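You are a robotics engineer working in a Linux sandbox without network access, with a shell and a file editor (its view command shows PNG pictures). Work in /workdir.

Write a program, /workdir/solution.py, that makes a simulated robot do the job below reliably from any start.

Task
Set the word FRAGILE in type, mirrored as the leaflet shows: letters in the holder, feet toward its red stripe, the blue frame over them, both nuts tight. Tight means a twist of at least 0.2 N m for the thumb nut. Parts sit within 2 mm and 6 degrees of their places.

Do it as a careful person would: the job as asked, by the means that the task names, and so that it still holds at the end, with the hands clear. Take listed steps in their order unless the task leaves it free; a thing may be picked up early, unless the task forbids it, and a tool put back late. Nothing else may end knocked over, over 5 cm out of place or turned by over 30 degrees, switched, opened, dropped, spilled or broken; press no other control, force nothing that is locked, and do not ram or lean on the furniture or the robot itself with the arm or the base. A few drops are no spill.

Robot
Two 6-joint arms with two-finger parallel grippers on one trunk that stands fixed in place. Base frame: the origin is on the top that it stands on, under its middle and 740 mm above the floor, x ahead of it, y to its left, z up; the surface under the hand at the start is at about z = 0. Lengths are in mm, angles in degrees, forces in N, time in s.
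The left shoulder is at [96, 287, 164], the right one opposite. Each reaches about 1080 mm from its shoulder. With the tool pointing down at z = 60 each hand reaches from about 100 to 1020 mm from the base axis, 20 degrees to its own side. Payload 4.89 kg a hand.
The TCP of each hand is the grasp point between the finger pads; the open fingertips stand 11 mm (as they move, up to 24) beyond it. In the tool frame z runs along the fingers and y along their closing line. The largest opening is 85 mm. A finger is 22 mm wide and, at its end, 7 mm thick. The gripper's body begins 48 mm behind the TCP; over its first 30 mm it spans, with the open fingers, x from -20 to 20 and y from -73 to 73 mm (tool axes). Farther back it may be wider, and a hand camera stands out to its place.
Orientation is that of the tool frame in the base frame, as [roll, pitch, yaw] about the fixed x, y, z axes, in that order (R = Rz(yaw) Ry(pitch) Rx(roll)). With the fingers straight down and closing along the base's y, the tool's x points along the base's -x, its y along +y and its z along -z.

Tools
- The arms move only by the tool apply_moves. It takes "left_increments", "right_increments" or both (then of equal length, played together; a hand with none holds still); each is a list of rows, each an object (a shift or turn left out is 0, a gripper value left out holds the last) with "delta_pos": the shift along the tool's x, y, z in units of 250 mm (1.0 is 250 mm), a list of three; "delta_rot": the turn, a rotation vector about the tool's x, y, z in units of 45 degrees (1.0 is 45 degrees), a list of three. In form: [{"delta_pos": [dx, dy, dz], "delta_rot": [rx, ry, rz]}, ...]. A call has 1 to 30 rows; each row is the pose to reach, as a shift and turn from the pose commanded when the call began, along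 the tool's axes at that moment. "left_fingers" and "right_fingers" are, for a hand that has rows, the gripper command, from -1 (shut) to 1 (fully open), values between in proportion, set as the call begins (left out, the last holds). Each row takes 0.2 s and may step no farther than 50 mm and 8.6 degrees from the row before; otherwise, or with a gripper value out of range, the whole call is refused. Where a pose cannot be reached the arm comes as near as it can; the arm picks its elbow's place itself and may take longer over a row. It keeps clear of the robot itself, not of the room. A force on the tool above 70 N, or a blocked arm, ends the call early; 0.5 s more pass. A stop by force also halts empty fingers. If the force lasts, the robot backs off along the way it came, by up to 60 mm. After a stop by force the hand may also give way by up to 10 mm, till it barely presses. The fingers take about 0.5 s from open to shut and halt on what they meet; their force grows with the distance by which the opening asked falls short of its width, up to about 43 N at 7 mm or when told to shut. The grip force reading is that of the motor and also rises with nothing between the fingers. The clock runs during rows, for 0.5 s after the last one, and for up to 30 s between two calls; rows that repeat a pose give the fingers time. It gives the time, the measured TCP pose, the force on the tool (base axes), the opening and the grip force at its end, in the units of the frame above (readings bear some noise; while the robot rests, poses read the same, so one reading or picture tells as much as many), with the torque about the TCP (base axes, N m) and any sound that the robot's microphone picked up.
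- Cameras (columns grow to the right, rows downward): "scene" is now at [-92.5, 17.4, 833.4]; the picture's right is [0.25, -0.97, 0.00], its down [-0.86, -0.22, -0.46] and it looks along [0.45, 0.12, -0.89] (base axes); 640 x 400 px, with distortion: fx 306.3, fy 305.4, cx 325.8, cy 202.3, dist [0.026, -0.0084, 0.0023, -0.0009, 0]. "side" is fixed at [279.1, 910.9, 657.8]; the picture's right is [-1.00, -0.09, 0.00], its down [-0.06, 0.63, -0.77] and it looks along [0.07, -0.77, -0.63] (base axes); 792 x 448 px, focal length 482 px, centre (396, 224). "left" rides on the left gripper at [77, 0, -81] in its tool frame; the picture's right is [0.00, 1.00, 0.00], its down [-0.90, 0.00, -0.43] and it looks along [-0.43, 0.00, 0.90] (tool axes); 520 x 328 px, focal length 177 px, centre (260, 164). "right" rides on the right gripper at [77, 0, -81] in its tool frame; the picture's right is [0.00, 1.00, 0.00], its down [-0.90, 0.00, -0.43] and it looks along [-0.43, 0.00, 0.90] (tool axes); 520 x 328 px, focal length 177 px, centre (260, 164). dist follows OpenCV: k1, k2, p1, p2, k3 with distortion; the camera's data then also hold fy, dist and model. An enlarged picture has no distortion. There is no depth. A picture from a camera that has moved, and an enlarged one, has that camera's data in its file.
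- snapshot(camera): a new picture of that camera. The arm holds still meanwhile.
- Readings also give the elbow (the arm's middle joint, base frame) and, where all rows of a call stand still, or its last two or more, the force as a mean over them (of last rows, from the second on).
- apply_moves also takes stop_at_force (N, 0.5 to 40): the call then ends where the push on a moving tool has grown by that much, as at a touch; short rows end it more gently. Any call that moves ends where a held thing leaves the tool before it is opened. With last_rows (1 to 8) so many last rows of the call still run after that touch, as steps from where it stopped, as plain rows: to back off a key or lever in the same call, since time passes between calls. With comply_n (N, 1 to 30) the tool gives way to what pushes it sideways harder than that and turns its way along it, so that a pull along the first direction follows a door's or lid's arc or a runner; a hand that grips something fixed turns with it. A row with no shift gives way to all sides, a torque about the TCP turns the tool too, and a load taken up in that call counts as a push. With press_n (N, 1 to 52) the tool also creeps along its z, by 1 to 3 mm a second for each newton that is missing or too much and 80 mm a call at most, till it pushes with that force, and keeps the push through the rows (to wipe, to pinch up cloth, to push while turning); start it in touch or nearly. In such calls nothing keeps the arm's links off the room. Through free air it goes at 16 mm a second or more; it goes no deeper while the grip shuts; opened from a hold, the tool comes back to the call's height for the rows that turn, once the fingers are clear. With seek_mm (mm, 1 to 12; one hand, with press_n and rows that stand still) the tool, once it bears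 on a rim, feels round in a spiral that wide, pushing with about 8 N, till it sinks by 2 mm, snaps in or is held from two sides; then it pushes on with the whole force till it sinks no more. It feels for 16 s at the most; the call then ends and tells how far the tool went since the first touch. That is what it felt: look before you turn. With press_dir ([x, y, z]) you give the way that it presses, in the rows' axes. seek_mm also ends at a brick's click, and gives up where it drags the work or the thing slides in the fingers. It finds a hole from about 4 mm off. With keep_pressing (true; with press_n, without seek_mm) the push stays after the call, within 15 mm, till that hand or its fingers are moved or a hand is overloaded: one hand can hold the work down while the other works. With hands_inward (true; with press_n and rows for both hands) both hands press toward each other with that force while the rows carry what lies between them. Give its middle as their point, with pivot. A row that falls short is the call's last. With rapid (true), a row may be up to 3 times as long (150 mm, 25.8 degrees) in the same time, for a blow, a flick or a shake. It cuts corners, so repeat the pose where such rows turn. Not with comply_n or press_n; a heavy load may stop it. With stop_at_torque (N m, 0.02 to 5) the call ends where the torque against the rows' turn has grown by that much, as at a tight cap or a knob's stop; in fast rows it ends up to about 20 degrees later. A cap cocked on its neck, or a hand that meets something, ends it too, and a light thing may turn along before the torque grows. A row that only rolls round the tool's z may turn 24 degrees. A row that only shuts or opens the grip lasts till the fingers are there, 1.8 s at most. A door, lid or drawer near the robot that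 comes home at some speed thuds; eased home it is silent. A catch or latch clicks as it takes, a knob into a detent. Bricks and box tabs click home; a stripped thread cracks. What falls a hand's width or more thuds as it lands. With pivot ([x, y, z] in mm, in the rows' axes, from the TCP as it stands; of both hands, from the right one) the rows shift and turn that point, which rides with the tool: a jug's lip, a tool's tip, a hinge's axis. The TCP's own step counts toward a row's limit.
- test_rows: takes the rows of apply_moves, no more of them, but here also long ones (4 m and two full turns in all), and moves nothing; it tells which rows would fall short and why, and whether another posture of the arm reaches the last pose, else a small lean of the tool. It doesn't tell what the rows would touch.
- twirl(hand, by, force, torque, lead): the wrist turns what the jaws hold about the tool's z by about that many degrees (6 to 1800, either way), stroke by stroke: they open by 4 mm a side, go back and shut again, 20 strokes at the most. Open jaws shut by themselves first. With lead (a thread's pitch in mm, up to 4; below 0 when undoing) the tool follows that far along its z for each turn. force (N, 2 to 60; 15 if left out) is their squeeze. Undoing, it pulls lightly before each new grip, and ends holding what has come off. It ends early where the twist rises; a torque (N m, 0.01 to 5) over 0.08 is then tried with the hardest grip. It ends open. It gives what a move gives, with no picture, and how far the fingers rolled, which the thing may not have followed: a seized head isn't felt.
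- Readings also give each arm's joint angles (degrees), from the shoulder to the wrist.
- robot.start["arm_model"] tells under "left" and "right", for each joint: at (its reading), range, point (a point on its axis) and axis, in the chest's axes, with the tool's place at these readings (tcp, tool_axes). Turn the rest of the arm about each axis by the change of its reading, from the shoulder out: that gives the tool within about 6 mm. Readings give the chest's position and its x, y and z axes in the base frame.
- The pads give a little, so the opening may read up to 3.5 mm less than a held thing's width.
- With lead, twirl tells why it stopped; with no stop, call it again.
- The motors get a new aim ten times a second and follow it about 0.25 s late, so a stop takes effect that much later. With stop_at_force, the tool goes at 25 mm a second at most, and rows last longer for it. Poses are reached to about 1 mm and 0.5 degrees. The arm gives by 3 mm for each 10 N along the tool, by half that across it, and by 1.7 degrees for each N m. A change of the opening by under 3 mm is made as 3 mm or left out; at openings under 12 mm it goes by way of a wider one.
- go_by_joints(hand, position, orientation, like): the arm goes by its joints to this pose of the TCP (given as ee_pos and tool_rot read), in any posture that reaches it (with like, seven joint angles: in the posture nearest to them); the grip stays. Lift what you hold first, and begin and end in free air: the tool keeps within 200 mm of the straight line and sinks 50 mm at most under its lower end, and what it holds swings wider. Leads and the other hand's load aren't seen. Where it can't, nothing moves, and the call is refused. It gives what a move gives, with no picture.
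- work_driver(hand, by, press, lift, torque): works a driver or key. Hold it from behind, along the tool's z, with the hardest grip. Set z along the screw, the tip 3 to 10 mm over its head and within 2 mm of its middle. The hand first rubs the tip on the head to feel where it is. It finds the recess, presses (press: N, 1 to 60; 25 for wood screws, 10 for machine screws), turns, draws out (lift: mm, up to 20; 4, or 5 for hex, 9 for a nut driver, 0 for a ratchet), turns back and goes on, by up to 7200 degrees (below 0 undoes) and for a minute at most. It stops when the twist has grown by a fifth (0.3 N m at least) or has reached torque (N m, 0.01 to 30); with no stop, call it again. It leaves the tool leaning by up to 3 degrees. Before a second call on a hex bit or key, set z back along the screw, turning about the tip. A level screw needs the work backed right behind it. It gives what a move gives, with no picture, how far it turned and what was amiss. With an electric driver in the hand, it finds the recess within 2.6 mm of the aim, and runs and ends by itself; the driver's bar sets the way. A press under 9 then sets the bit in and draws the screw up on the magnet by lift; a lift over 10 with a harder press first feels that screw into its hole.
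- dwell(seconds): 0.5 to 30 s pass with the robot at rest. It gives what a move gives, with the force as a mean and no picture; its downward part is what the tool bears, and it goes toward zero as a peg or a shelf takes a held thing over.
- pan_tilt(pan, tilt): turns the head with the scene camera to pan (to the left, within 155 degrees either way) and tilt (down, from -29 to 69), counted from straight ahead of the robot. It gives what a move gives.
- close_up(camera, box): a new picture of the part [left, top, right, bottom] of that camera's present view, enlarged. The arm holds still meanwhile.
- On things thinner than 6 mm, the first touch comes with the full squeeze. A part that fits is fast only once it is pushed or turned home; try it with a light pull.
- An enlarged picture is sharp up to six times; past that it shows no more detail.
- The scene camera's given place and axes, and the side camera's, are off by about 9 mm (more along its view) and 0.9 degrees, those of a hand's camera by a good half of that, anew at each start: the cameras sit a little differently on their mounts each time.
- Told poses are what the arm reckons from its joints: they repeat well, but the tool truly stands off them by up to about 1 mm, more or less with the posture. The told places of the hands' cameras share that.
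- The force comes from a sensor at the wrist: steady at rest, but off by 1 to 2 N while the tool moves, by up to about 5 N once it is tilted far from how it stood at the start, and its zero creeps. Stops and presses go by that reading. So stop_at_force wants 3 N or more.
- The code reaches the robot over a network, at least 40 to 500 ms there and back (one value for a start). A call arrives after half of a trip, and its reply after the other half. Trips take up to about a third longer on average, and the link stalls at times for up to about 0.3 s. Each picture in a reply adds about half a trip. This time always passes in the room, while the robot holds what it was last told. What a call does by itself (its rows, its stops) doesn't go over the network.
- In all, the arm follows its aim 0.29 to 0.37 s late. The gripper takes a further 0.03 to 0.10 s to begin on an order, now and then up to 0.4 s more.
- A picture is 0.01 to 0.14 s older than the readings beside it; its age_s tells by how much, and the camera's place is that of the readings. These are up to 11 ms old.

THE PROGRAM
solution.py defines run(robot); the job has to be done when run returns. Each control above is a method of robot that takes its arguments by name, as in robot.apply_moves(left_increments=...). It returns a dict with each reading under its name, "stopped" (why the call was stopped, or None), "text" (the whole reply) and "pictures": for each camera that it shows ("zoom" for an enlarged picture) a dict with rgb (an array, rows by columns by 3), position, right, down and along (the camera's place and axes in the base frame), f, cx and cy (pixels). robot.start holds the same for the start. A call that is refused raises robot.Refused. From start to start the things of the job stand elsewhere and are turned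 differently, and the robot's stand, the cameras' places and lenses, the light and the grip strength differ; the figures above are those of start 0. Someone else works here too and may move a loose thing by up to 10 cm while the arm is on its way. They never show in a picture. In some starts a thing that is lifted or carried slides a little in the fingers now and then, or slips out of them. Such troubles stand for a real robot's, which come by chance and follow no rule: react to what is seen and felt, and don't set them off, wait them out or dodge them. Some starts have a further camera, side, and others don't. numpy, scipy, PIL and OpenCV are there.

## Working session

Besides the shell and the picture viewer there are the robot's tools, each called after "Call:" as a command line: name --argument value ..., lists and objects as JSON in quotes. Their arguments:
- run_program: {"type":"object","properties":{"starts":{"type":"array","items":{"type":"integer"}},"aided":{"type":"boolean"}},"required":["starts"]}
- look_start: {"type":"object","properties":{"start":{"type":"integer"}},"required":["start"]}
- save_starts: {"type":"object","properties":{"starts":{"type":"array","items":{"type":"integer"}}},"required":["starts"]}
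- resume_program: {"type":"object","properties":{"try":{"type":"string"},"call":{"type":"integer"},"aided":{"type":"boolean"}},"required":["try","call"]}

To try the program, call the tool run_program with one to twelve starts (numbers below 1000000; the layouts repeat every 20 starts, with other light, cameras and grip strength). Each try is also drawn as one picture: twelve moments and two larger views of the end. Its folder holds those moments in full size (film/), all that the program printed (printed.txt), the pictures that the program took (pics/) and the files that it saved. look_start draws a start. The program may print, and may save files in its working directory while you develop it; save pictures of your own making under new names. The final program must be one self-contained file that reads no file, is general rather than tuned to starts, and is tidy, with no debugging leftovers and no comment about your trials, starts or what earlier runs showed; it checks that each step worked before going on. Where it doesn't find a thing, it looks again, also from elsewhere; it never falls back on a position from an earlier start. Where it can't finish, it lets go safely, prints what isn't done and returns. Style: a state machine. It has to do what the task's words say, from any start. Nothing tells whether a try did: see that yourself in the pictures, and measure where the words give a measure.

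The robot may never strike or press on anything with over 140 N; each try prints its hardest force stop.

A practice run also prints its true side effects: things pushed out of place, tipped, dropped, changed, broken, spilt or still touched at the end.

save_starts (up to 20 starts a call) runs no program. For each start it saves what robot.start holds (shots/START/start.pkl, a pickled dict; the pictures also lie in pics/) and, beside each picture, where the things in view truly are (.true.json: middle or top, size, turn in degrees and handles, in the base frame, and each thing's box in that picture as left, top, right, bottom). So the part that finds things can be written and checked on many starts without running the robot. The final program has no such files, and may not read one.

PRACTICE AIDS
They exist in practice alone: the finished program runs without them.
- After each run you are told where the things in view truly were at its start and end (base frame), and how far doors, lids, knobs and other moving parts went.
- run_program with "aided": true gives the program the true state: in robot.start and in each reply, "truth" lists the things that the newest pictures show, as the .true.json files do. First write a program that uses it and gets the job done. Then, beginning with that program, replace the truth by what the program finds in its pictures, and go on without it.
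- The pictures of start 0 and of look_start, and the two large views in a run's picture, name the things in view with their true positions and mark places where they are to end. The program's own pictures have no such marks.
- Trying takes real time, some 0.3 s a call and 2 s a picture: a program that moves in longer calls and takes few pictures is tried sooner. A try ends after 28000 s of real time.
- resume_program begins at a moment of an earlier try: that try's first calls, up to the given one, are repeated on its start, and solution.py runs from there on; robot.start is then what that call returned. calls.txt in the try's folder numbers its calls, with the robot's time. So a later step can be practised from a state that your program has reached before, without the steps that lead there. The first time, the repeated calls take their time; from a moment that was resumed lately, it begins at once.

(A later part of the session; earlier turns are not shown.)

Call:
run_program --starts '[300,301,302,303,304,305,306,307,308,309,310,311]'

```text
start 300: the program ran to its end; ended at 1499 s after 758 calls; force stops 0; side effects: none; picture: runs/028_start300/film.png
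truly, at the start (base frame, mm): type holder middle [304.0, 74.0, 20.0], turned 76.0 degrees; letter g type middle [347.0, 538.0, 18.0], turned -1.0 degrees; letter e type middle [400.0, -16.0, 18.0], turned 86.0 degrees; letter i type middle [328.0, 423.0, 24.0], turned -85.0 degrees; letter r type middle [279.0, 375.0, 24.0], turned 126.0 degrees; letter f type middle [428.0, 220.0, 18.0], turned 146.0 degrees; letter l type middle [199.0, 170.0, 18.0], turned 34.0 degrees; letter a type middle [441.0, 406.0, 21.0], turned -91.0 degrees; clamp frame middle [328.0, -135.0, 22.0], turned 0.0 degrees; thumb nut middle [288.0, -220.0, 13.0], turned 90.0 degrees; thumb nut middle [339.0, -230.0, 13.0], turned 9.0 degrees; type leaflet middle [573.0, 90.0, 133.0], turned -90.0 degrees; letter p type middle [388.0, 307.0, 24.0], turned -88.0 degrees; clamp board middle [328.0, -175.0, 9.0], turned -90.0 degrees; type board middle [328.0, 365.0, 3.0], turned -90.0 degrees
truly, at the end (base frame, mm): type holder middle [301.0, 75.0, 20.0], turned 76.0 degrees; letter g type middle [301.0, 75.0, 32.0], turned 76.0 degrees; letter e type middle [283.0, 5.0, 32.0], turned 75.0 degrees; letter i type middle [295.0, 52.0, 32.0], turned -104.0 degrees; letter r type middle [312.0, 121.0, 32.0], turned 76.0 degrees; letter f type middle [318.0, 144.0, 32.0], turned 76.0 degrees; letter l type middle [289.0, 28.0, 32.0], turned 76.0 degrees; letter a type middle [307.0, 97.0, 32.0], turned 76.0 degrees; clamp frame middle [301.0, 74.0, 27.0], turned 75.0 degrees; thumb nut middle [331.0, 194.0, 38.0], turned 94.0 degrees; thumb nut middle [270.0, -45.0, 38.0], turned -43.0 degrees
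INSERT: the left arm stopped: stopped in row 3 (left hand): the held thing left the tool; the commanded pose is now the measured one
CARRY: the left arm stopped: stopped in row 4 (left hand): the held thing left the tool; the commanded pose is now the measured one
The second nut holds 0.25 N m.
The first nut holds 0.28 N m.
FRAGILE is set, framed and clamped.

start 301: the program ran to its end; ended at 1632 s after 724 calls; force stops 0; side effects: none; picture: runs/028_start301/film.png
truly, at the start (base frame, mm): type holder middle [389.0, 22.0, 20.0], turned -72.0 degrees; letter g type middle [272.0, 30.0, 18.0], turned -32.0 degrees; letter e type middle [434.0, 427.0, 22.0], turned 19.0 degrees; letter i type middle [373.0, 371.0, 24.0], turned -30.0 degrees; letter r type middle [360.0, 298.0, 24.0], turned 142.0 degrees; letter f type middle [289.0, 462.0, 18.0], turned -83.0 degrees; letter l type middle [531.0, 332.0, 18.0], turned 34.0 degrees; letter a type middle [347.0, 196.0, 10.0], turned 111.0 degrees; clamp frame middle [378.0, -185.0, 22.0], turned 0.0 degrees; thumb nut middle [338.0, -270.0, 13.0], turned 90.0 degrees; thumb nut middle [412.0, -248.0, 13.0], turned -61.0 degrees; type leaflet middle [623.0, 40.0, 133.0], turned -90.0 degrees; clamp board middle [378.0, -225.0, 9.0], turned -90.0 degrees; letter p type middle [426.0, 263.0, 24.0], turned -87.0 degrees; type board middle [365.0, 320.0, 3.0], turned -89.0 degrees
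truly, at the end (base frame, mm): type holder middle [387.0, 21.0, 20.0], turned -73.0 degrees; letter g type middle [387.0, 21.0, 32.0], turned -73.0 degrees; letter e type middle [366.0, 90.0, 32.0], turned -73.0 degrees; letter i type middle [380.0, 44.0, 32.0], turned -73.0 degrees; letter r type middle [402.0, -25.0, 32.0], turned -73.0 degrees; letter f type middle [409.0, -48.0, 32.0], turned -73.0 degrees; letter l type middle [373.0, 67.0, 32.0], turned -72.0 degrees; letter a type middle [394.0, -2.0, 32.0], turned -72.0 degrees; clamp frame middle [387.0, 22.0, 27.0], turned 107.0 degrees; thumb nut middle [350.0, 139.0, 38.0], turned 102.0 degrees; thumb nut middle [424.0, -96.0, 38.0], turned -104.0 degrees
PICK: the fingers missed the F
The first nut holds 0.28 N m.
The second nut holds 0.34 N m.
FRAGILE is set, framed and clamped.

start 302: the program did not end by itself; ended at 5965 s after 3134 calls; force stops 0; side effects: st nut1 is still touched; picture: runs/028_start302/film.png
truly, at the start (base frame, mm): type holder middle [296.0, 16.0, 20.0], turned -89.0 degrees; letter g type middle [277.0, 264.0, 24.0], turned 146.0 degrees; letter e type middle [191.0, 51.0, 18.0], turned -89.0 degrees; letter i type middle [328.0, 373.0, 24.0], turned -85.0 degrees; letter r type middle [328.0, 315.0, 24.0], turned -92.0 degrees; letter f type middle [188.0, 176.0, 18.0], turned -58.0 degrees; letter l type middle [377.0, 92.0, 18.0], turned 97.0 degrees; letter a type middle [324.0, 435.0, 10.0], turned -117.0 degrees; clamp frame middle [328.0, -185.0, 22.0], turned 0.0 degrees; thumb nut middle [366.0, -261.0, 13.0], turned 59.0 degrees; thumb nut middle [284.0, -315.0, 10.0], turned 171.0 degrees; type leaflet middle [573.0, 40.0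, 133.0], turned -90.0 degrees; clamp board middle [328.0, -225.0, 9.0], turned -90.0 degrees; letter p type middle [388.0, 257.0, 24.0], turned -88.0 degrees; type board middle [328.0, 315.0, 3.0], turned -90.0 degrees
truly, at the end (base frame, mm): type holder middle [290.0, 17.0, 20.0], turned -92.0 degrees; letter g type middle [290.0, 17.0, 32.0], turned -92.0 degrees; letter e type middle [292.0, 89.0, 32.0], turned -92.0 degrees; letter i type middle [291.0, 41.0, 32.0], turned -91.0 degrees; letter r type middle [288.0, -31.0, 32.0], turned -92.0 degrees; letter f type middle [288.0, -54.0, 32.0], turned -92.0 degrees; letter l type middle [291.0, 65.0, 32.0], turned -92.0 degrees; letter a type middle [289.0, -6.0, 32.0], turned -92.0 degrees; clamp frame middle [290.0, 17.0, 27.0], turned 88.0 degrees; thumb nut middle [287.0, -106.0, 38.0], turned 11.0 degrees; thumb nut middle [284.0, -315.0, 10.0], turned 171.0 degrees; clamp board middle [328.0, -225.0, 9.0], turned -90.0 degrees; type leaflet middle [573.0, 40.0, 133.0], turned -90.0 degrees; letter p type middle [388.0, 257.0, 24.0], turned -88.0 degrees; type board middle [328.0, 315.0, 3.0], turned -90.0 degrees
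TIGHTEN: the first nut holds only 0.15 N m
TIGHTEN: the first nut holds only 0.18 N m
TIGHTEN: the first nut holds only 0.20 N m
TIGHTEN: the first nut holds only 0.23 N m
TIGHTEN: the first nut holds only 0.19 N m
TIGHTEN: the first nut holds only 0.20 N m
TIGHTEN: the first nut holds only 0.20 N m
TIGHTEN: the first nut holds only 0.22 N m
TIGHTEN: the first nut holds only 0.21 N m
TIGHTEN: the first nut holds only 0.21 N m
TIGHTEN: the first nut holds only 0.20 N m

start 303: the program ran to its end; ended at 1269 s after 641 calls; force stops 0; side effects: none; picture: runs/028_start303/film.png
truly, at the start (base frame, mm): type holder middle [243.0, -5.0, 20.0], turned 5.0 degrees; letter g type middle [362.0, 77.0, 18.0], turned 21.0 degrees; letter e type middle [387.0, 263.0, 22.0], turned -135.0 degrees; letter i type middle [268.0, 313.0, 24.0], turned -17.0 degrees; letter r type middle [236.0, 256.0, 24.0], turned 142.0 degrees; letter f type middle [161.0, 99.0, 18.0], turned -42.0 degrees; letter l type middle [493.0, 286.0, 18.0], turned 75.0 degrees; letter a type middle [136.0, 162.0, 18.0], turned -38.0 degrees; clamp frame middle [275.0, -235.0, 22.0], turned -1.0 degrees; thumb nut middle [277.0, -294.0, 13.0], turned -120.0 degrees; thumb nut middle [292.0, -345.0, 13.0], turned 131.0 degrees; letter p type middle [338.0, 207.0, 24.0], turned -88.0 degrees; type leaflet middle [523.0, -13.0, 133.0], turned -91.0 degrees; type board middle [278.0, 265.0, 3.0], turned -90.0 degrees; letter t type middle [218.0, 323.0, 24.0], turned -93.0 degrees; clamp board middle [274.0, -275.0, 9.0], turned -91.0 degrees
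truly, at the end (base frame, mm): type holder middle [243.0, -3.0, 20.0], turned 5.0 degrees; letter g type middle [243.0, -3.0, 32.0], turned 5.0 degrees; letter e type middle [172.0, -10.0, 32.0], turned 5.0 degrees; letter i type middle [219.0, -6.0, 32.0], turned 5.0 degrees; letter r type middle [291.0, 1.0, 32.0], turned 5.0 degrees; letter f type middle [315.0, 3.0, 32.0], turned 5.0 degrees; letter l type middle [195.0, -7.0, 32.0], turned 5.0 degrees; letter a type middle [267.0, -1.0, 32.0], turned 5.0 degrees; clamp frame middle [243.0, -3.0, 27.0], turned 5.0 degrees; thumb nut middle [120.0, -14.0, 38.0], turned -169.0 degrees; thumb nut middle [366.0, 8.0, 38.0], turned 110.0 degrees
The second nut holds 0.29 N m.
The first nut holds 0.31 N m.
FRAGILE is set, framed and clamped.

start 304: the program ran to its end; ended at 2445 s after 1099 calls; force stops 0; side effects: none; picture: runs/028_start304/film.png
truly, at the start (base frame, mm): type holder middle [259.0, -21.0, 20.0], turned -89.0 degrees; letter g type middle [257.0, 159.0, 22.0], turned 132.0 degrees; letter e type middle [275.0, 439.0, 18.0], turned 19.0 degrees; letter i type middle [278.0, 323.0, 24.0], turned -85.0 degrees; letter r type middle [278.0, 265.0, 24.0], turned -92.0 degrees; letter f type middle [173.0, -83.0, 18.0], turned 50.0 degrees; letter l type middle [95.0, 105.0, 18.0], turned -7.0 degrees; letter a type middle [336.0, 106.0, 18.0], turned -110.0 degrees; clamp frame middle [278.0, -235.0, 22.0], turned 0.0 degrees; thumb nut middle [271.0, -359.0, 13.0], turned -23.0 degrees; thumb nut middle [318.0, -320.0, 13.0], turned 90.0 degrees; letter p type middle [338.0, 207.0, 24.0], turned -88.0 degrees; type leaflet middle [523.0, -10.0, 133.0], turned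 -90.0 degrees; type board middle [278.0, 265.0, 3.0], turned -90.0 degrees; letter t type middle [218.0, 323.0, 24.0], turned -93.0 degrees
truly, at the end (base frame, mm): type holder middle [257.0, -21.0, 20.0], turned -89.0 degrees; letter g type middle [257.0, -21.0, 32.0], turned -90.0 degrees; letter e type middle [256.0, 51.0, 32.0], turned -89.0 degrees; letter i type middle [257.0, 3.0, 32.0], turned -89.0 degrees; letter r type middle [258.0, -69.0, 32.0], turned -90.0 degrees; letter f type middle [258.0, -92.0, 32.0], turned -89.0 degrees; letter l type middle [256.0, 27.0, 32.0], turned -90.0 degrees; letter a type middle [258.0, -45.0, 32.0], turned -90.0 degrees; clamp frame middle [257.0, -20.0, 27.0], turned 91.0 degrees; thumb nut middle [256.0, 102.0, 38.0], turned -64.0 degrees; thumb nut middle [259.0, -144.0, 38.0], turned 48.0 degrees
PICK: the fingers missed the I
CARRY: the right arm stopped: stopped in row 12 (right hand): the held thing left the tool; the commanded pose is now the measured one
PICK: the fingers met something
PICK: the fingers met something
The first nut holds 0.27 N m.
TIGHTEN: the second nut holds only 0.23 N m
The second nut holds 0.30 N m.
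FRAGILE is set, framed and clamped.

start 305: the program ran to its end; ended at 1313 s after 627 calls; force stops 0; side effects: none; picture: runs/028_start305/film.png
truly, at the start (base frame, mm): type holder middle [343.0, 58.0, 20.0], turned -84.0 degrees; letter g type middle [443.0, 168.0, 18.0], turned -75.0 degrees; letter e type middle [219.0, 11.0, 18.0], turned -50.0 degrees; letter i type middle [328.0, 373.0, 24.0], turned -85.0 degrees; letter r type middle [289.0, 307.0, 24.0], turned -42.0 degrees; letter f type middle [233.0, 85.0, 18.0], turned 109.0 degrees; letter l type middle [478.0, 366.0, 18.0], turned 89.0 degrees; letter a type middle [180.0, 324.0, 18.0], turned 1.0 degrees; clamp frame middle [328.0, -185.0, 22.0], turned 0.0 degrees; thumb nut middle [286.0, -317.0, 9.0], turned 22.0 degrees; thumb nut middle [378.0, -243.0, 13.0], turned 157.0 degrees; type leaflet middle [573.0, 40.0, 133.0], turned -90.0 degrees; letter p type middle [388.0, 257.0, 24.0], turned -88.0 degrees; type board middle [328.0, 315.0, 3.0], turned -90.0 degrees; clamp board middle [328.0, -225.0, 9.0], turned -90.0 degrees; letter t type middle [268.0, 373.0, 24.0], turned -93.0 degrees
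truly, at the end (base frame, mm): type holder middle [341.0, 58.0, 20.0], turned -84.0 degrees; letter g type middle [341.0, 59.0, 32.0], turned -84.0 degrees; letter e type middle [333.0, 130.0, 32.0], turned -84.0 degrees; letter i type middle [338.0, 82.0, 32.0], turned -84.0 degrees; letter r type middle [346.0, 10.0, 32.0], turned -84.0 degrees; letter f type middle [348.0, -14.0, 32.0], turned -84.0 degrees; letter l type middle [335.0, 106.0, 32.0], turned -84.0 degrees; letter a type middle [343.0, 34.0, 32.0], turned -84.0 degrees; clamp frame middle [340.0, 58.0, 27.0], turned 96.0 degrees; thumb nut middle [328.0, 180.0, 38.0], turned 56.0 degrees; thumb nut middle [354.0, -64.0, 38.0], turned 106.0 degrees
The first nut holds 0.32 N m.
The second nut holds 0.32 N m.
FRAGILE is set, framed and clamped.

start 306: the program ran to its end; ended at 1595 s after 754 calls; force stops 0; side effects: none; picture: runs/028_start306/film.png
truly, at the start (base frame, mm): type holder middle [380.0, -24.0, 20.0], turned 87.0 degrees; letter g type middle [321.0, 394.0, 10.0], turned -85.0 degrees; letter e type middle [122.0, 140.0, 18.0], turned 48.0 degrees; letter i type middle [378.0, 323.0, 24.0], turned -85.0 degrees; letter r type middle [375.0, 253.0, 24.0], turned -109.0 degrees; letter f type middle [468.0, 264.0, 24.0], turned 180.0 degrees; letter l type middle [582.0, 265.0, 18.0], turned -104.0 degrees; letter a type middle [234.0, 134.0, 18.0], turned 100.0 degrees; clamp frame middle [358.0, -236.0, 22.0], turned -2.0 degrees; thumb nut middle [346.0, -311.0, 13.0], turned 41.0 degrees; thumb nut middle [395.0, -346.0, 13.0], turned 87.0 degrees; type leaflet middle [611.0, -20.0, 133.0], turned -92.0 degrees; letter p type middle [438.0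, 207.0, 24.0], turned -88.0 degrees; type board middle [378.0, 265.0, 3.0], turned -90.0 degrees; letter t type middle [318.0, 323.0, 24.0], turned -93.0 degrees; clamp board middle [356.0, -276.0, 9.0], turned -92.0 degrees
truly, at the end (base frame, mm): type holder middle [377.0, -24.0, 20.0], turned 87.0 degrees; letter g type middle [377.0, -24.0, 32.0], turned 87.0 degrees; letter e type middle [373.0, -97.0, 32.0], turned 87.0 degrees; letter i type middle [376.0, -49.0, 32.0], turned -93.0 degrees; letter r type middle [380.0, 23.0, 32.0], turned 87.0 degrees; letter f type middle [381.0, 47.0, 32.0], turned 86.0 degrees; letter l type middle [374.0, -72.0, 32.0], turned 87.0 degrees; letter a type middle [378.0, 0.0, 32.0], turned 87.0 degrees; clamp frame middle [378.0, -24.0, 27.0], turned 86.0 degrees; thumb nut middle [384.0, 98.0, 38.0], turned 35.0 degrees; thumb nut middle [370.0, -147.0, 38.0], turned 65.0 degrees
The second nut holds 0.31 N m.
The first nut holds 0.29 N m.
FRAGILE is set, framed and clamped.

start 307: the program ran to its end; ended at 1788 s after 930 calls; force stops 0; side effects: none; picture: runs/028_start307/film.png
truly, at the start (base frame, mm): type holder middle [336.0, -67.0, 20.0], turned 108.0 degrees; letter g type middle [73.0, 133.0, 18.0], turned -134.0 degrees; letter e type middle [347.0, 375.0, 18.0], turned -150.0 degrees; letter i type middle [328.0, 273.0, 24.0], turned -85.0 degrees; letter r type middle [328.0, 215.0, 24.0], turned -92.0 degrees; letter f type middle [48.0, 202.0, 18.0], turned 96.0 degrees; letter l type middle [287.0, 402.0, 18.0], turned 14.0 degrees; letter a type middle [250.0, 224.0, 24.0], turned 92.0 degrees; clamp frame middle [328.0, -285.0, 22.0], turned 0.0 degrees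; thumb nut middle [304.0, -399.0, 13.0], turned -87.0 degrees; thumb nut middle [357.0, -424.0, 7.0], turned 39.0 degrees; type leaflet middle [573.0, -60.0, 133.0], turned -90.0 degrees; letter p type middle [388.0, 157.0, 24.0], turned -88.0 degrees; type board middle [328.0, 215.0, 3.0], turned -90.0 degrees; letter t type middle [268.0, 273.0, 24.0], turned -93.0 degrees; clamp board middle [328.0, -325.0, 9.0], turned -90.0 degrees
truly, at the end (base frame, mm): type holder middle [334.0, -67.0, 20.0], turned 108.0 degrees; letter g type middle [334.0, -68.0, 32.0], turned 108.0 degrees; letter e type middle [357.0, -136.0, 32.0], turned 108.0 degrees; letter i type middle [342.0, -90.0, 32.0], turned -72.0 degrees; letter r type middle [319.0, -21.0, 32.0], turned 108.0 degrees; letter f type middle [312.0, 1.0, 32.0], turned 108.0 degrees; letter l type middle [350.0, -113.0, 32.0], turned 108.0 degrees; letter a type middle [327.0, -45.0, 32.0], turned 108.0 degrees; clamp frame middle [335.0, -68.0, 27.0], turned -72.0 degrees; thumb nut middle [372.0, -184.0, 38.0], turned -110.0 degrees; thumb nut middle [296.0, 50.0, 38.0], turned 49.0 degrees
INSPECT: the frame isn't where it was seen
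INSPECT: the frame isn't where it was seen
INSERT: the frame stops 25 mm above its place
CARRY: the right arm stopped: stopped in row 8 (right hand): the held thing left the tool; the commanded pose is now the measured one
The second nut holds 0.29 N m.
The first nut holds 0.30 N m.
FRAGILE is set, framed and clamped.

start 308: the program ran to its end; ended at 1788 s after 862 calls; force stops 0; side effects: none; picture: runs/028_start308/film.png
truly, at the start (base frame, mm): type holder middle [338.0, 82.0, 20.0], turned -87.0 degrees; letter g type middle [124.0, 261.0, 18.0], turned 157.0 degrees; letter e type middle [430.0, 188.0, 18.0], turned -86.0 degrees; letter i type middle [333.0, 427.0, 24.0], turned -91.0 degrees; letter r type middle [331.0, 344.0, 24.0], turned 0.0 degrees; letter f type middle [393.0, 449.0, 24.0], turned 89.0 degrees; letter l type middle [229.0, 134.0, 18.0], turned -178.0 degrees; letter a type middle [184.0, 271.0, 10.0], turned -175.0 degrees; clamp frame middle [328.0, -135.0, 22.0], turned 0.0 degrees; thumb nut middle [326.0, -273.0, 7.0], turned -62.0 degrees; thumb nut middle [324.0, -190.0, 13.0], turned -176.0 degrees; type leaflet middle [573.0, 90.0, 133.0], turned -90.0 degrees; letter p type middle [381.0, 306.0, 24.0], turned -94.0 degrees; clamp board middle [328.0, -175.0, 9.0], turned -90.0 degrees; type board middle [327.0, 370.0, 3.0], turned -96.0 degrees; letter t type middle [274.0, 434.0, 24.0], turned -99.0 degrees
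truly, at the end (base frame, mm): type holder middle [335.0, 83.0, 20.0], turned -86.0 degrees; letter g type middle [335.0, 82.0, 32.0], turned -86.0 degrees; letter e type middle [331.0, 155.0, 32.0], turned -86.0 degrees; letter i type middle [334.0, 106.0, 32.0], turned -86.0 degrees; letter r type middle [338.0, 35.0, 32.0], turned -86.0 degrees; letter f type middle [340.0, 11.0, 32.0], turned -87.0 degrees; letter l type middle [332.0, 131.0, 32.0], turned -86.0 degrees; letter a type middle [336.0, 59.0, 32.0], turned -87.0 degrees; clamp frame middle [335.0, 82.0, 27.0], turned 94.0 degrees; thumb nut middle [327.0, 205.0, 38.0], turned -78.0 degrees; thumb nut middle [343.0, -40.0, 38.0], turned 151.0 degrees
INSPECT: the letter isn't where it was seen
The first nut holds 0.24 N m.
The second nut holds 0.24 N m.
FRAGILE is set, framed and clamped.

start 309: the program did not end by itself; ended at 5820 s after 2630 calls; force stops 0; side effects: st nut2 is still touched; picture: runs/028_start309/film.png
truly, at the start (base frame, mm): type holder middle [341.0, 6.0, 20.0], turned 172.0 degrees; letter g type middle [539.0, 242.0, 18.0], turned 4.0 degrees; letter e type middle [541.0, 331.0, 18.0], turned 80.0 degrees; letter i type middle [416.0, 314.0, 24.0], turned 139.0 degrees; letter r type middle [378.0, 265.0, 24.0], turned -92.0 degrees; letter f type middle [147.0, 46.0, 18.0], turned -131.0 degrees; letter l type middle [385.0, 111.0, 18.0], turned -65.0 degrees; letter a type middle [463.0, 89.0, 18.0], turned -61.0 degrees; clamp frame middle [369.0, -233.0, 22.0], turned -2.0 degrees; thumb nut middle [332.0, -288.0, 13.0], turned -98.0 degrees; thumb nut middle [399.0, -309.0, 13.0], turned -95.0 degrees; type leaflet middle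 [621.0, -16.0, 133.0], turned -92.0 degrees; letter p type middle [438.0, 207.0, 24.0], turned -88.0 degrees; clamp board middle [367.0, -273.0, 9.0], turned -92.0 degrees; type board middle [378.0, 265.0, 3.0], turned -90.0 degrees; letter t type middle [318.0, 323.0, 24.0], turned -93.0 degrees
truly, at the end (base frame, mm): type holder middle [341.0, 1.0, 20.0], turned 169.0 degrees; letter g type middle [341.0, 2.0, 32.0], turned 169.0 degrees; letter e type middle [412.0, -12.0, 32.0], turned 169.0 degrees; letter i type middle [365.0, -3.0, 32.0], turned 169.0 degrees; letter r type middle [294.0, 11.0, 32.0], turned 169.0 degrees; letter f type middle [271.0, 16.0, 32.0], turned 169.0 degrees; letter l type middle [388.0, -8.0, 32.0], turned 169.0 degrees; letter a type middle [318.0, 6.0, 32.0], turned 169.0 degrees; clamp frame middle [341.0, 2.0, 27.0], turned -12.0 degrees; thumb nut middle [332.0, -288.0, 13.0], turned -98.0 degrees; thumb nut middle [462.0, -23.0, 38.0], turned -107.0 degrees; type leaflet middle [621.0, -17.0, 133.0], turned -92.0 degrees; letter p type middle [438.0, 207.0, 24.0], turned -88.0 degrees; clamp board middle [367.0, -273.0, 9.0], turned -92.0 degrees; type board middle [378.0, 265.0, 3.0], turned -90.0 degrees; letter t type middle [318.0, 323.0, 24.0], turned -93.0 degrees
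TIGHTEN: the second nut holds only 0.14 N m
TIGHTEN: the second nut holds only 0.18 N m
TIGHTEN: the second nut holds only 0.16 N m
TIGHTEN: the second nut holds only 0.17 N m
TIGHTEN: the second nut holds only 0.18 N m
TIGHTEN: the second nut holds only 0.20 N m
TIGHTEN: the second nut holds only 0.19 N m
TIGHTEN: the second nut holds only 0.22 N m
TIGHTEN: the second nut holds only 0.20 N m

start 310: the program ran to its end; ended at 2001 s after 1000 calls; force stops 0; side effects: none; picture: runs/028_start310/film.png
truly, at the start (base frame, mm): type holder middle [351.0, 51.0, 20.0], turned 5.0 degrees; letter g type middle [496.0, 437.0, 21.0], turned -103.0 degrees; letter e type middle [203.0, 171.0, 18.0], turned -156.0 degrees; letter i type middle [413.0, 419.0, 24.0], turned -76.0 degrees; letter r type middle [378.0, 365.0, 24.0], turned -92.0 degrees; letter f type middle [223.0, 463.0, 18.0], turned 97.0 degrees; letter l type middle [254.0, 450.0, 16.0], turned -7.0 degrees; letter a type middle [476.0, 492.0, 18.0], turned -89.0 degrees; clamp frame middle [386.0, -130.0, 22.0], turned 0.0 degrees; thumb nut middle [425.0, -261.0, 10.0], turned -52.0 degrees; thumb nut middle [376.0, -231.0, 13.0], turned -18.0 degrees; type leaflet middle [631.0, 96.0, 133.0], turned -90.0 degrees; letter p type middle [438.0, 307.0, 24.0], turned -88.0 degrees; type board middle [378.0, 365.0, 3.0], turned -90.0 degrees; letter t type middle [318.0, 423.0, 24.0], turned -93.0 degrees; clamp board middle [386.0, -170.0, 9.0], turned -90.0 degrees
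truly, at the end (base frame, mm): type holder middle [350.0, 53.0, 20.0], turned 5.0 degrees; letter g type middle [351.0, 53.0, 32.0], turned 5.0 degrees; letter e type middle [279.0, 47.0, 32.0], turned 5.0 degrees; letter i type middle [326.0, 51.0, 32.0], turned -175.0 degrees; letter r type middle [398.0, 57.0, 32.0], turned 5.0 degrees; letter f type middle [422.0, 59.0, 32.0], turned 4.0 degrees; letter l type middle [303.0, 49.0, 32.0], turned 5.0 degrees; letter a type middle [374.0, 55.0, 32.0], turned 5.0 degrees; clamp frame middle [351.0, 53.0, 27.0], turned 4.0 degrees; thumb nut middle [228.0, 43.0, 38.0], turned 100.0 degrees; thumb nut middle [473.0, 63.0, 38.0], turned -48.0 degrees
CARRY: the left arm stopped: stopped in row 1 (left hand): the held thing left the tool; the commanded pose is now the measured one
The first nut holds 0.24 N m.
CARRY: the right arm stopped: stopped in row 4 (right hand): the held thing left the tool; the commanded pose is now the measured one
The second nut holds 0.28 N m.
FRAGILE is set, framed and clamped.

start 311: the program ran to its end; ended at 1957 s after 801 calls; force stops 0; side effects: none; picture: runs/028_start311/film.png
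truly, at the start (base frame, mm): type holder middle [401.0, -14.0, 20.0], turned -78.0 degrees; letter g type middle [311.0, 124.0, 18.0], turned -11.0 degrees; letter e type middle [226.0, 272.0, 18.0], turned 64.0 degrees; letter i type middle [378.0, 323.0, 24.0], turned -85.0 degrees; letter r type middle [350.0, 241.0, 24.0], turned 121.0 degrees; letter f type middle [216.0, -33.0, 18.0], turned 179.0 degrees; letter l type middle [224.0, 206.0, 18.0], turned -72.0 degrees; letter a type middle [386.0, 399.0, 18.0], turned -47.0 degrees; clamp frame middle [374.0, -232.0, 22.0], turned 0.0 degrees; thumb nut middle [354.0, -320.0, 13.0], turned 90.0 degrees; thumb nut middle [415.0, -317.0, 13.0], turned 90.0 degrees; type leaflet middle [617.0, -5.0, 133.0], turned -89.0 degrees; letter p type middle [438.0, 207.0, 24.0], turned -88.0 degrees; clamp board middle [374.0, -272.0, 9.0], turned -90.0 degrees; type board middle [378.0, 265.0, 3.0], turned -90.0 degrees; letter t type middle [318.0, 323.0, 24.0], turned -93.0 degrees
truly, at the end (base frame, mm): type holder middle [399.0, -14.0, 20.0], turned -78.0 degrees; letter g type middle [398.0, -14.0, 32.0], turned -78.0 degrees; letter e type middle [384.0, 56.0, 32.0], turned -78.0 degrees; letter i type middle [394.0, 9.0, 32.0], turned -78.0 degrees; letter r type middle [408.0, -61.0, 32.0], turned -78.0 degrees; letter f type middle [413.0, -85.0, 32.0], turned -78.0 degrees; letter l type middle [388.0, 33.0, 32.0], turned -78.0 degrees; letter a type middle [404.0, -37.0, 32.0], turned -78.0 degrees; clamp frame middle [399.0, -14.0, 27.0], turned 102.0 degrees; thumb nut middle [373.0, 106.0, 38.0], turned 78.0 degrees; thumb nut middle [424.0, -134.0, 38.0], turned 80.0 degrees
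CARRY: the right arm stopped: stopped in row 12 (right hand): the held thing left the tool; the commanded pose is now the measured one
The first nut holds 0.26 N m.
The second nut holds 0.28 N m.
FRAGILE is set, framed and clamped.
```

```bash
cd /workdir/runs/028_start302; ls; cat printed.txt | tail -5; wc -l calls.txt; grep -n twirl calls.txt | head -30; tail -3 calls.txt
```

```text
calls.txt
film
film.png
pics
printed.txt
solution.py
TIGHTEN: the first nut holds only 0.20 N m
TIGHTEN: the first nut holds only 0.22 N m
TIGHTEN: the first nut holds only 0.21 N m
TIGHTEN: the first nut holds only 0.21 N m
TIGHTEN: the first nut holds only 0.20 N m
3134 calls.txt
324:324 504.5 s twirl
326:326 565.3 s twirl
328:328 590.9 s twirl
577:577 1026.7 s twirl
826:826 1473.6 s twirl
1074:1074 1940.3 s twirl
1322:1322 2403.4 s twirl
1570:1570 2842.2 s twirl
1818:1818 3320.2 s twirl
1820:1820 3386.1 s twirl
1822:1822 3398.9 s twirl
2071:2071 3884.8 s twirl
2073:2073 3897.1 s twirl
2321:2321 4360.6 s twirl
2569:2569 4842.3 s twirl
2571:2571 4857.8 s twirl
2820:2820 5334.3 s twirl
2822:2822 5362.2 s twirl
3071:3071 5839.5 s twirl
3073:3073 5859.9 s twirl
3132 5959.0 s dwell
3133 5960.1 s dwell
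3134 5964.7 s apply_moves
```

View /workdir/runs/028_start302/film.png

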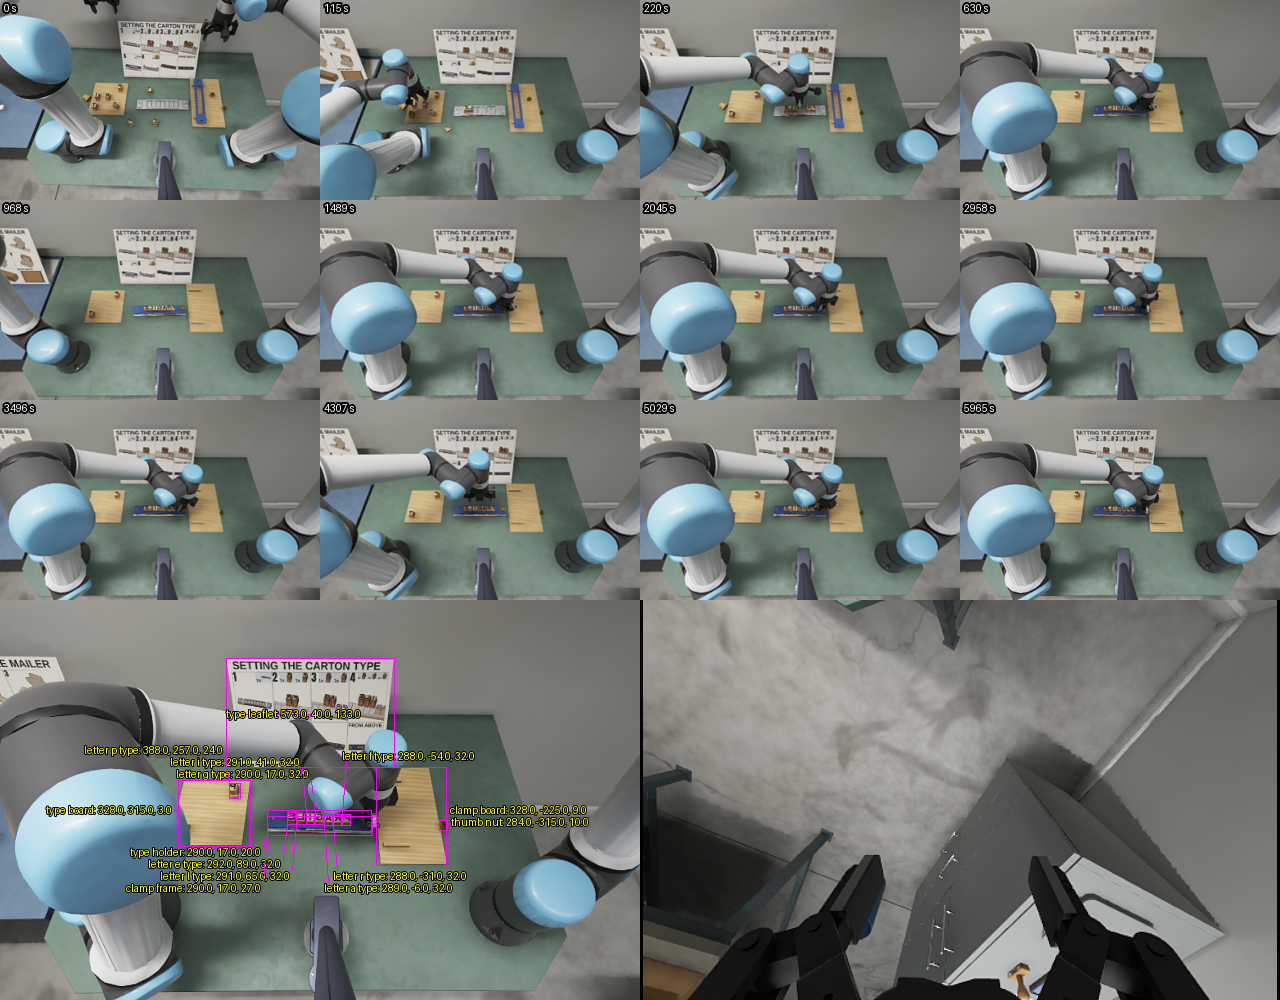

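```bash
cd /workdir/runs; for d in 028_*; do echo $d $(ls -lt --time-style=+%H:%M $d/pics | sed -n '2p;$p' | awk '{print $6}') $(ls -l --time-style=+%H:%M $d/film.png $d/solution.py| awk '{print $6}') $(ls $d/pics | wc -l); done; ls -d 02[0-4]* 011* 013*; nproc
```

```text
028_start300 00:00 00:00 00:00 18:15 314
028_start301 00:00 00:00 00:00 18:15 230
028_start302 00:00 00:00 00:00 18:15 708
028_start303 00:00 00:00 00:00 18:15 198
028_start304 00:00 00:00 00:00 18:16 344
028_start305 00:00 00:00 00:00 18:16 214
028_start306 00:00 00:00 00:00 18:16 210
028_start307 00:00 00:00 00:00 18:16 408
028_start308 00:00 00:00 00:00 18:16 272
028_start309 00:00 00:00 00:00 18:16 428
028_start310 00:00 00:00 00:00 18:16 340
028_start311 00:00 00:00 00:00 18:16 246
011_start0
013_start0
020_start160
021_start160
022_start160
023_start160
024_start161
024_start162
024_start165
024_start168
024_start170
024_start172
024_start173
024_start175
2
```

```bash
cd /workdir/runs; for d in 02[0-3]*; do echo == $d; ls $d | grep -v 'v[0-9]*.pkl' | tr '\n' ' '; echo; wc -l $d/printed.txt; done 2>/dev/null | head -70
```

```text
== 020_start160
calls.txt film film.png pics printed.txt solution.py 
58 020_start160/printed.txt
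== 021_start160
calls.txt film film.png pics printed.txt solution.py 
24 021_start160/printed.txt
== 022_start160
calls.txt film film.png pics printed.txt solution.py 
33 022_start160/printed.txt
== 023_start160
calls.txt film film.png pics printed.txt solution.py 
22 023_start160/printed.txt
```

```bash
cd /workdir/runs; for d in 021 022 023; do echo == $d; cat ${d}_start160/printed.txt | cut -c1-220; tail -42 ${d}_start160/solution.py | awk '/^def run|^def exp|^STOP/{f=1} f' | cut -c1-200; done
```

```text
== 021
start [272.7, -45.5, 60.3] [-179.9, -0.2, 109.3] 35.9 [('type ', [303.0, 74.0, 20.0], 76.0, 0), ('thumb', [273.0, -45.0, 38.0], 86.0, 0)]
{'by': 180, 'lead': 1, 'torque': 0.35} ['time_s: 659.8', 'fingers rolled: 0.0', 'strokes: 2', 'stopped: the twist at the wrist rose to the torque asked for']
 [272.6, -45.5, 60.2] [-180.0, -0.2, 103.7] 36.5 [('type ', [303.0, 74.0, 20.0], 76.0, 0), ('thumb', [273.0, -45.0, 38.0], 81.0, 0)]
{'by': 180, 'lead': 1, 'torque': 0.35} ['time_s: 673.4', 'fingers rolled: 0.0', 'strokes: 2', 'stopped: the twist at the wrist rose to the torque asked for']
 [272.5, -45.5, 60.2] [-180.0, -0.2, 101.7] 36.5 [('type ', [303.0, 74.0, 20.0], 76.0, 0), ('thumb', [273.0, -45.0, 38.0], 81.0, 0)]
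{'by': 180, 'lead': 1, 'torque': 0.5} ['time_s: 686.2', 'fingers rolled: 0.0', 'strokes: 2', 'stopped: the twist at the wrist rose to the torque asked for']
 [272.3, -45.4, 60.1] [-179.9, -0.2, 98.8] 36.5 [('type ', [303.0, 74.0, 20.0], 76.0, 0), ('thumb', [273.0, -45.0, 38.0], 80.0, 0)]
0.21 0.2 0.2 0.2 0.22 0.23 0.23 0.22 [('type ', [303.0, 74.0, 20.0], 76.0, 0), ('thumb', [273.0, -45.0, 38.0], 74.0, 0)]
{'by': 180, 'lead': 1, 'torque': 0.5} ['time_s: 758.7', 'fingers rolled: 40.0', 'strokes: 2', 'stopped: the twist at the wrist rose to the torque asked for']
 [272.3, -45.1, 59.8] [-179.8, -0.2, 45.3] 36.7 [('type ', [303.0, 74.0, 20.0], 76.0, 0), ('thumb', [272.0, -45.0, 38.0], 72.0, 0)]
0.26 0.26 0.25 0.27 0.25 0.24 0.25 0.26 [('type ', [303.0, 74.0, 20.0], 76.0, 0), ('thumb', [272.0, -45.0, 38.0], 65.0, 0)]
{'by': 180, 'lead': 1, 'torque': 0.65} ['time_s: 835.1', 'fingers rolled: 180.0', 'strokes: 2']
 [271.4, -45.2, 59.1] [-180.0, -0.3, 40.4] 37.3 [('type ', [303.0, 74.0, 20.0], 76.0, 0), ('thumb', [272.0, -45.0, 38.0], 63.0, 0)]
{'by': 180, 'lead': 1, 'torque': 0.8} ['time_s: 855.4', 'fingers rolled: 180.0', 'strokes: 2']
 [271.3, -45.3, 58.4] [-179.9, -0.3, 41.4] 36.5 [('type ', [302.0, 74.0, 20.0], 75.0, 0), ('thumb', [271.0, -45.0, 38.0], 62.0, 0)]
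-0.06 0.01 0.07 0.17 0.18 0.2 0.24 0.29 [('type ', [302.0, 74.0, 20.0], 75.0, 0), ('thumb', [271.0, -45.0, 38.0], 61.0, 0)]
{'by': 180, 'lead': 1, 'torque': 1.0} ['time_s: 931.2', 'fingers rolled: 180.0', 'strokes: 2']
 [271.1, -45.4, 58.5] [-179.7, -0.1, 36.7] 37.3 [('type ', [302.0, 74.0, 20.0], 75.0, 0), ('thumb', [271.0, -45.0, 38.0], 59.0, 0)]
{'by': 180, 'lead': 1, 'torque': 1.3} ['time_s: 950.7', 'fingers rolled: 180.0', 'strokes: 2']
 [270.0, -45.2, 57.8] [-179.6, -0.3, 37.9] 36.5 [('type ', [302.0, 74.0, 20.0], 75.0, 0), ('thumb', [271.0, -45.0, 38.0], 58.0, 0)]
{'by': 180, 'lead': 1, 'torque': 1.7} ['time_s: 969.1', 'fingers rolled: 180.0', 'strokes: 2']
 [270.1, -44.7, 57.5] [-179.7, -0.3, 38.8] 36.5 [('type ', [302.0, 74.0, 20.0], 75.0, 0), ('thumb', [270.0, -45.0, 38.0], 57.0, 0)]
{'by': 180, 'lead': 1, 'torque': 2.2} ['time_s: 987.8', 'fingers rolled: 180.0', 'strokes: 2']
 [269.7, -45.2, 57.1] [-179.7, -0.8, 39.6] 36.7 [('type ', [301.0, 74.0, 20.0], 75.0, 0), ('thumb', [270.0, -45.0, 38.0], 56.0, 0)]
def run(robot):
    H='left'
    def nut():
        r=robot.snapshot(camera='scene'); r2=robot.snapshot(camera=H)
        return [(t['name'][:5],t['centre'],t['yaw'],t['tilt']) for t in r['truth']+r2['truth'] if ('nut' in t['name'] and t['centre'][2]>25) or 'holder' in t['name']][:2]
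    def mv(p=(0,0,0),r=(0,0,0),n=1,hold=2,**k):
        rows=[{'delta_pos':[x*min(i+1,n)/n/250 for x in p],'delta_rot':[x*min(i+1,n)/n/45 for x in r]} for i in range(n+hold)]
        return robot.apply_moves(left_increments=rows,**k)
    def show(tag,r): print(tag,r[H+'_ee_pos'],r[H+'_tool_rot'],r[H+'_width'],nut())
    def tw(**k):
        r=robot.twirl(hand=H,**k); print(k,[l for l in r['text'].splitlines() if not l.startswith(('left_','right_','chest','head'))]); show('',r); return r
    show('start',robot.start)
    for t in (0.35,0.35,0.5,0.5,0.65,0.8,1.0,1.3,1.7,2.2):
        r=tw(by=180,lead=1,torque=t)
        if t in (0.5,0.8):
            mv(left_fingers=-1)
            for k in range(8):
                mv(r=(0,0,0.7),hold=1); m=[robot.dwell(seconds=0.5)['left_moment'][2] for _ in range(4)]; print(round(np.mean(m),2),end=' ')
            print(nut()); mv(left_fingers=36/42.5-1)
== 022
zero [-0.01, -0.02, -0.01, -0.01] [-0.01, -0.02, -0.01, -0.01] [-0.01, -0.01, -0.01]
40.0
0 106.1 0.47 0.08 0.05 24.3 [76.0, 85.0] False
1 102.2 0.52 0.25 0.22 24.3 [76.0, 82.0] False
2 98.2 0.5 0.27 0.19 24.8 [76.0, 80.0] False
3 94.2 0.49 0.2 0.23 25.1 [76.0, 79.0] False
4 90.1 0.47 0.21 0.19 25.1 [76.0, 78.0] False
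5 86.0 0.43 0.15 0.16 25.7 [76.0, 77.0] False
6 81.8 0.35 0.16 0.12 25.9 [76.0, 77.0] False
7 77.9 0.23 0.14 0.16 25.9 [76.0, 76.0] False
8 73.8 0.26 0.16 0.11 25.9 [76.0, 76.0] False
9 69.6 0.21 0.11 0.03 25.7 [76.0, 76.0] False
10 65.4 0.11 -0.03 -0.01 25.7 [76.0, 76.0] False
11 61.4 0.03 -0.13 -0.16 25.1 [76.0, 77.0] False
12 57.1 -0.06 -0.1 -0.13 24.3 [76.0, 77.0] False
13 53.9 0.36 0.19 0.12 24.0 [76.0, 77.0] False
14 50.4 0.63 0.32 0.28 24.3 [76.0, 75.0] False
15 46.3 0.58 0.26 0.25 24.8 [76.0, 74.0] False
16 42.2 0.48 0.26 0.19 25.1 [76.0, 73.0] False
17 38.1 0.45 0.2 0.23 25.7 [76.0, 72.0] False
18 33.4 0.21 0.1 0.09 25.7 [76.0, 71.0] False
19 29.8 0.34 0.24 0.1 25.9 [76.0, 71.0] False
20 25.9 0.31 0.08 0.04 25.9 [76.0, 70.0] False
21 21.5 0.23 0.03 -0.02 25.9 [76.0, 70.0] False
22 17.5 0.15 -0.01 -0.04 25.7 [76.0, 70.0] False
23 13.4 0.11 -0.02 -0.07 25.1 [76.0, 70.0] False
24 9.4 0.01 -0.08 -0.07 24.8 [76.0, 71.0] False
25 5.3 0.04 -0.12 -0.14 24.3 [76.0, 71.0] False
26 1.8 0.32 0.06 0.27 24.0 [76.0, 70.0] False
27 -1.7 0.68 0.42 0.33 24.3 [76.0, 69.0] False
28 -5.7 0.43 0.35 0.16 24.8 [76.0, 68.0] False
29 -9.8 0.44 0.23 0.03 25.1 [76.0, 67.0] False
zero -0.02 -0.01
def run(robot):
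    H='left'
    def nut():
        r=robot.snapshot(camera='scene'); r2=robot.snapshot(camera=H)
        return [(t['name'][:5],t['centre'],t['yaw'],t['tilt']) for t in r['truth']+r2['truth'] if ('nut' in t['name'] and t['centre'][2]>25) or 'holder' in t['name']][:2]
    def mv(p=(0,0,0),r=(0,0,0),n=1,hold=2,**k):
        rows=[{'delta_pos':[x*min(i+1,n)/n/250 for x in p],'delta_rot':[x*min(i+1,n)/n/45 for x in r]} for i in range(n+hold)]
        return robot.apply_moves(left_increments=rows,**k)
    def show(tag,r): print(tag,r[H+'_ee_pos'],r[H+'_tool_rot'],r[H+'_width'],nut())
    def tw(**k):
        r=robot.twirl(hand=H,**k); print(k,[l for l in r['text'].splitlines() if not l.startswith(('left_','right_','chest','head'))]); show('',r); return r
    def M(t=1.0): return robot.dwell(seconds=t)['left_moment'][2]
    print('zero',[M() for _ in range(4)],[M(0.5) for _ in range(4)],[M(3) for _ in range(3)])
    print(mv(left_fingers=-1)['left_gripper_force'])
    for k in range(30):
        r=mv(r=(0,0,4),n=3,hold=0); print(k,r[H+'_tool_rot'][2],r[H+'_moment'][2],M(),M(),r[H+'_width'],[x[2] for x in nut()],'crack' in r['text'])
    mv(left_fingers=36/42.5-1); print('zero',M(),M())
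== 023
0 106.3 0.34 [0.07, 0.25, 0.05, 0.2] 24.0 [76.0, 84.0] False
1 103.0 0.48 [0.23, 0.21, 0.26, 0.1] 24.3 [76.0, 82.0] False
2 99.5 0.3 [0.25, 0.15, 0.17, 0.25] 24.3 [76.0, 79.0] False
3 96.0 0.44 [0.3, 0.19, 0.2, 0.2] 24.3 [76.0, 76.0] False
4 92.5 0.4 [0.24, 0.22, 0.2, 0.22] 24.3 [76.0, 72.0] False
5 89.1 0.33 [0.24, 0.22, 0.27, 0.28] 24.3 [76.0, 69.0] False
wait [0.24, 0.21, 0.21, 0.29, 0.2, 0.21] [76.0, 68.0]
6 85.6 0.44 [0.31, 0.3, 0.23, 0.18] 24.3 [76.0, 65.0] False
7 82.1 0.34 [0.25, 0.27, 0.32, 0.28] 24.3 [76.0, 62.0] False
8 78.5 0.47 [0.32, 0.28, 0.27, 0.27] 24.3 [76.0, 59.0] False
9 75.0 0.55 [0.34, 0.32, 0.28, 0.28] 24.8 [76.0, 56.0] False
10 71.7 0.45 [0.33, 0.3, 0.29, 0.28] 24.8 [76.0, 54.0] False
11 68.0 0.42 [0.31, 0.29, 0.3, 0.3] 24.8 [76.0, 52.0] False
12 64.4 0.43 [0.32, 0.28, 0.28, 0.27] 25.1 [76.0, 50.0] False
13 61.0 0.41 [0.28, 0.26, 0.28, 0.29] 25.1 [76.0, 48.0] False
14 57.5 0.42 [0.26, 0.24, 0.21, 0.21] 25.7 [76.0, 47.0] False
15 54.0 0.37 [0.26, 0.21, 0.19, 0.16] 25.7 [76.0, 46.0] False
16 50.3 0.27 [0.2, 0.14, 0.13, 0.11] 25.9 [76.0, 45.0] False
17 46.9 0.29 [0.3, 0.22, 0.12, 0.1] 25.9 [76.0, 45.0] False
18 43.0 0.19 [0.16, 0.06, 0.02, -0.01] 25.9 [76.0, 45.0] False
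19 39.5 0.21 [0.07, -0.05, -0.05, -0.06] 25.7 [76.0, 45.0] False
zero 0.02 0.0
def run(robot):
    H='left'
    def nut():
        r=robot.snapshot(camera='scene'); r2=robot.snapshot(camera=H)
        return [(t['name'][:5],t['centre'],t['yaw'],t['tilt']) for t in r['truth']+r2['truth'] if ('nut' in t['name'] and t['centre'][2]>25) or 'holder' in t['name']][:2]
    def mv(p=(0,0,0),r=(0,0,0),n=1,hold=2,**k):
        rows=[{'delta_pos':[x*min(i+1,n)/n/250 for x in p],'delta_rot':[x*min(i+1,n)/n/45 for x in r]} for i in range(n+hold)]
        return robot.apply_moves(left_increments=rows,**k)
    def show(tag,r): print(tag,r[H+'_ee_pos'],r[H+'_tool_rot'],r[H+'_width'],nut())
    def tw(**k):
        r=robot.twirl(hand=H,**k); print(k,[l for l in r['text'].splitlines() if not l.startswith(('left_','right_','chest','head'))]); show('',r); return r
    def M(t=1.0): return robot.dwell(seconds=t)['left_moment'][2]
    mv(left_fingers=-1)
    for k in range(20):
        r=mv(r=(0,0,3.5),n=30,hold=0); m=[M(0.5) for _ in range(4)]; print(k,r[H+'_tool_rot'][2],r[H+'_moment'][2],m,r[H+'_width'],[x[2] for x in nut()],'crack' in r['text'])
        if k==5: print('wait',[M(3) for _ in range(6)],[x[2] for x in nut()])
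    mv(left_fingers=36/42.5-1); print('zero',M(),M())
```

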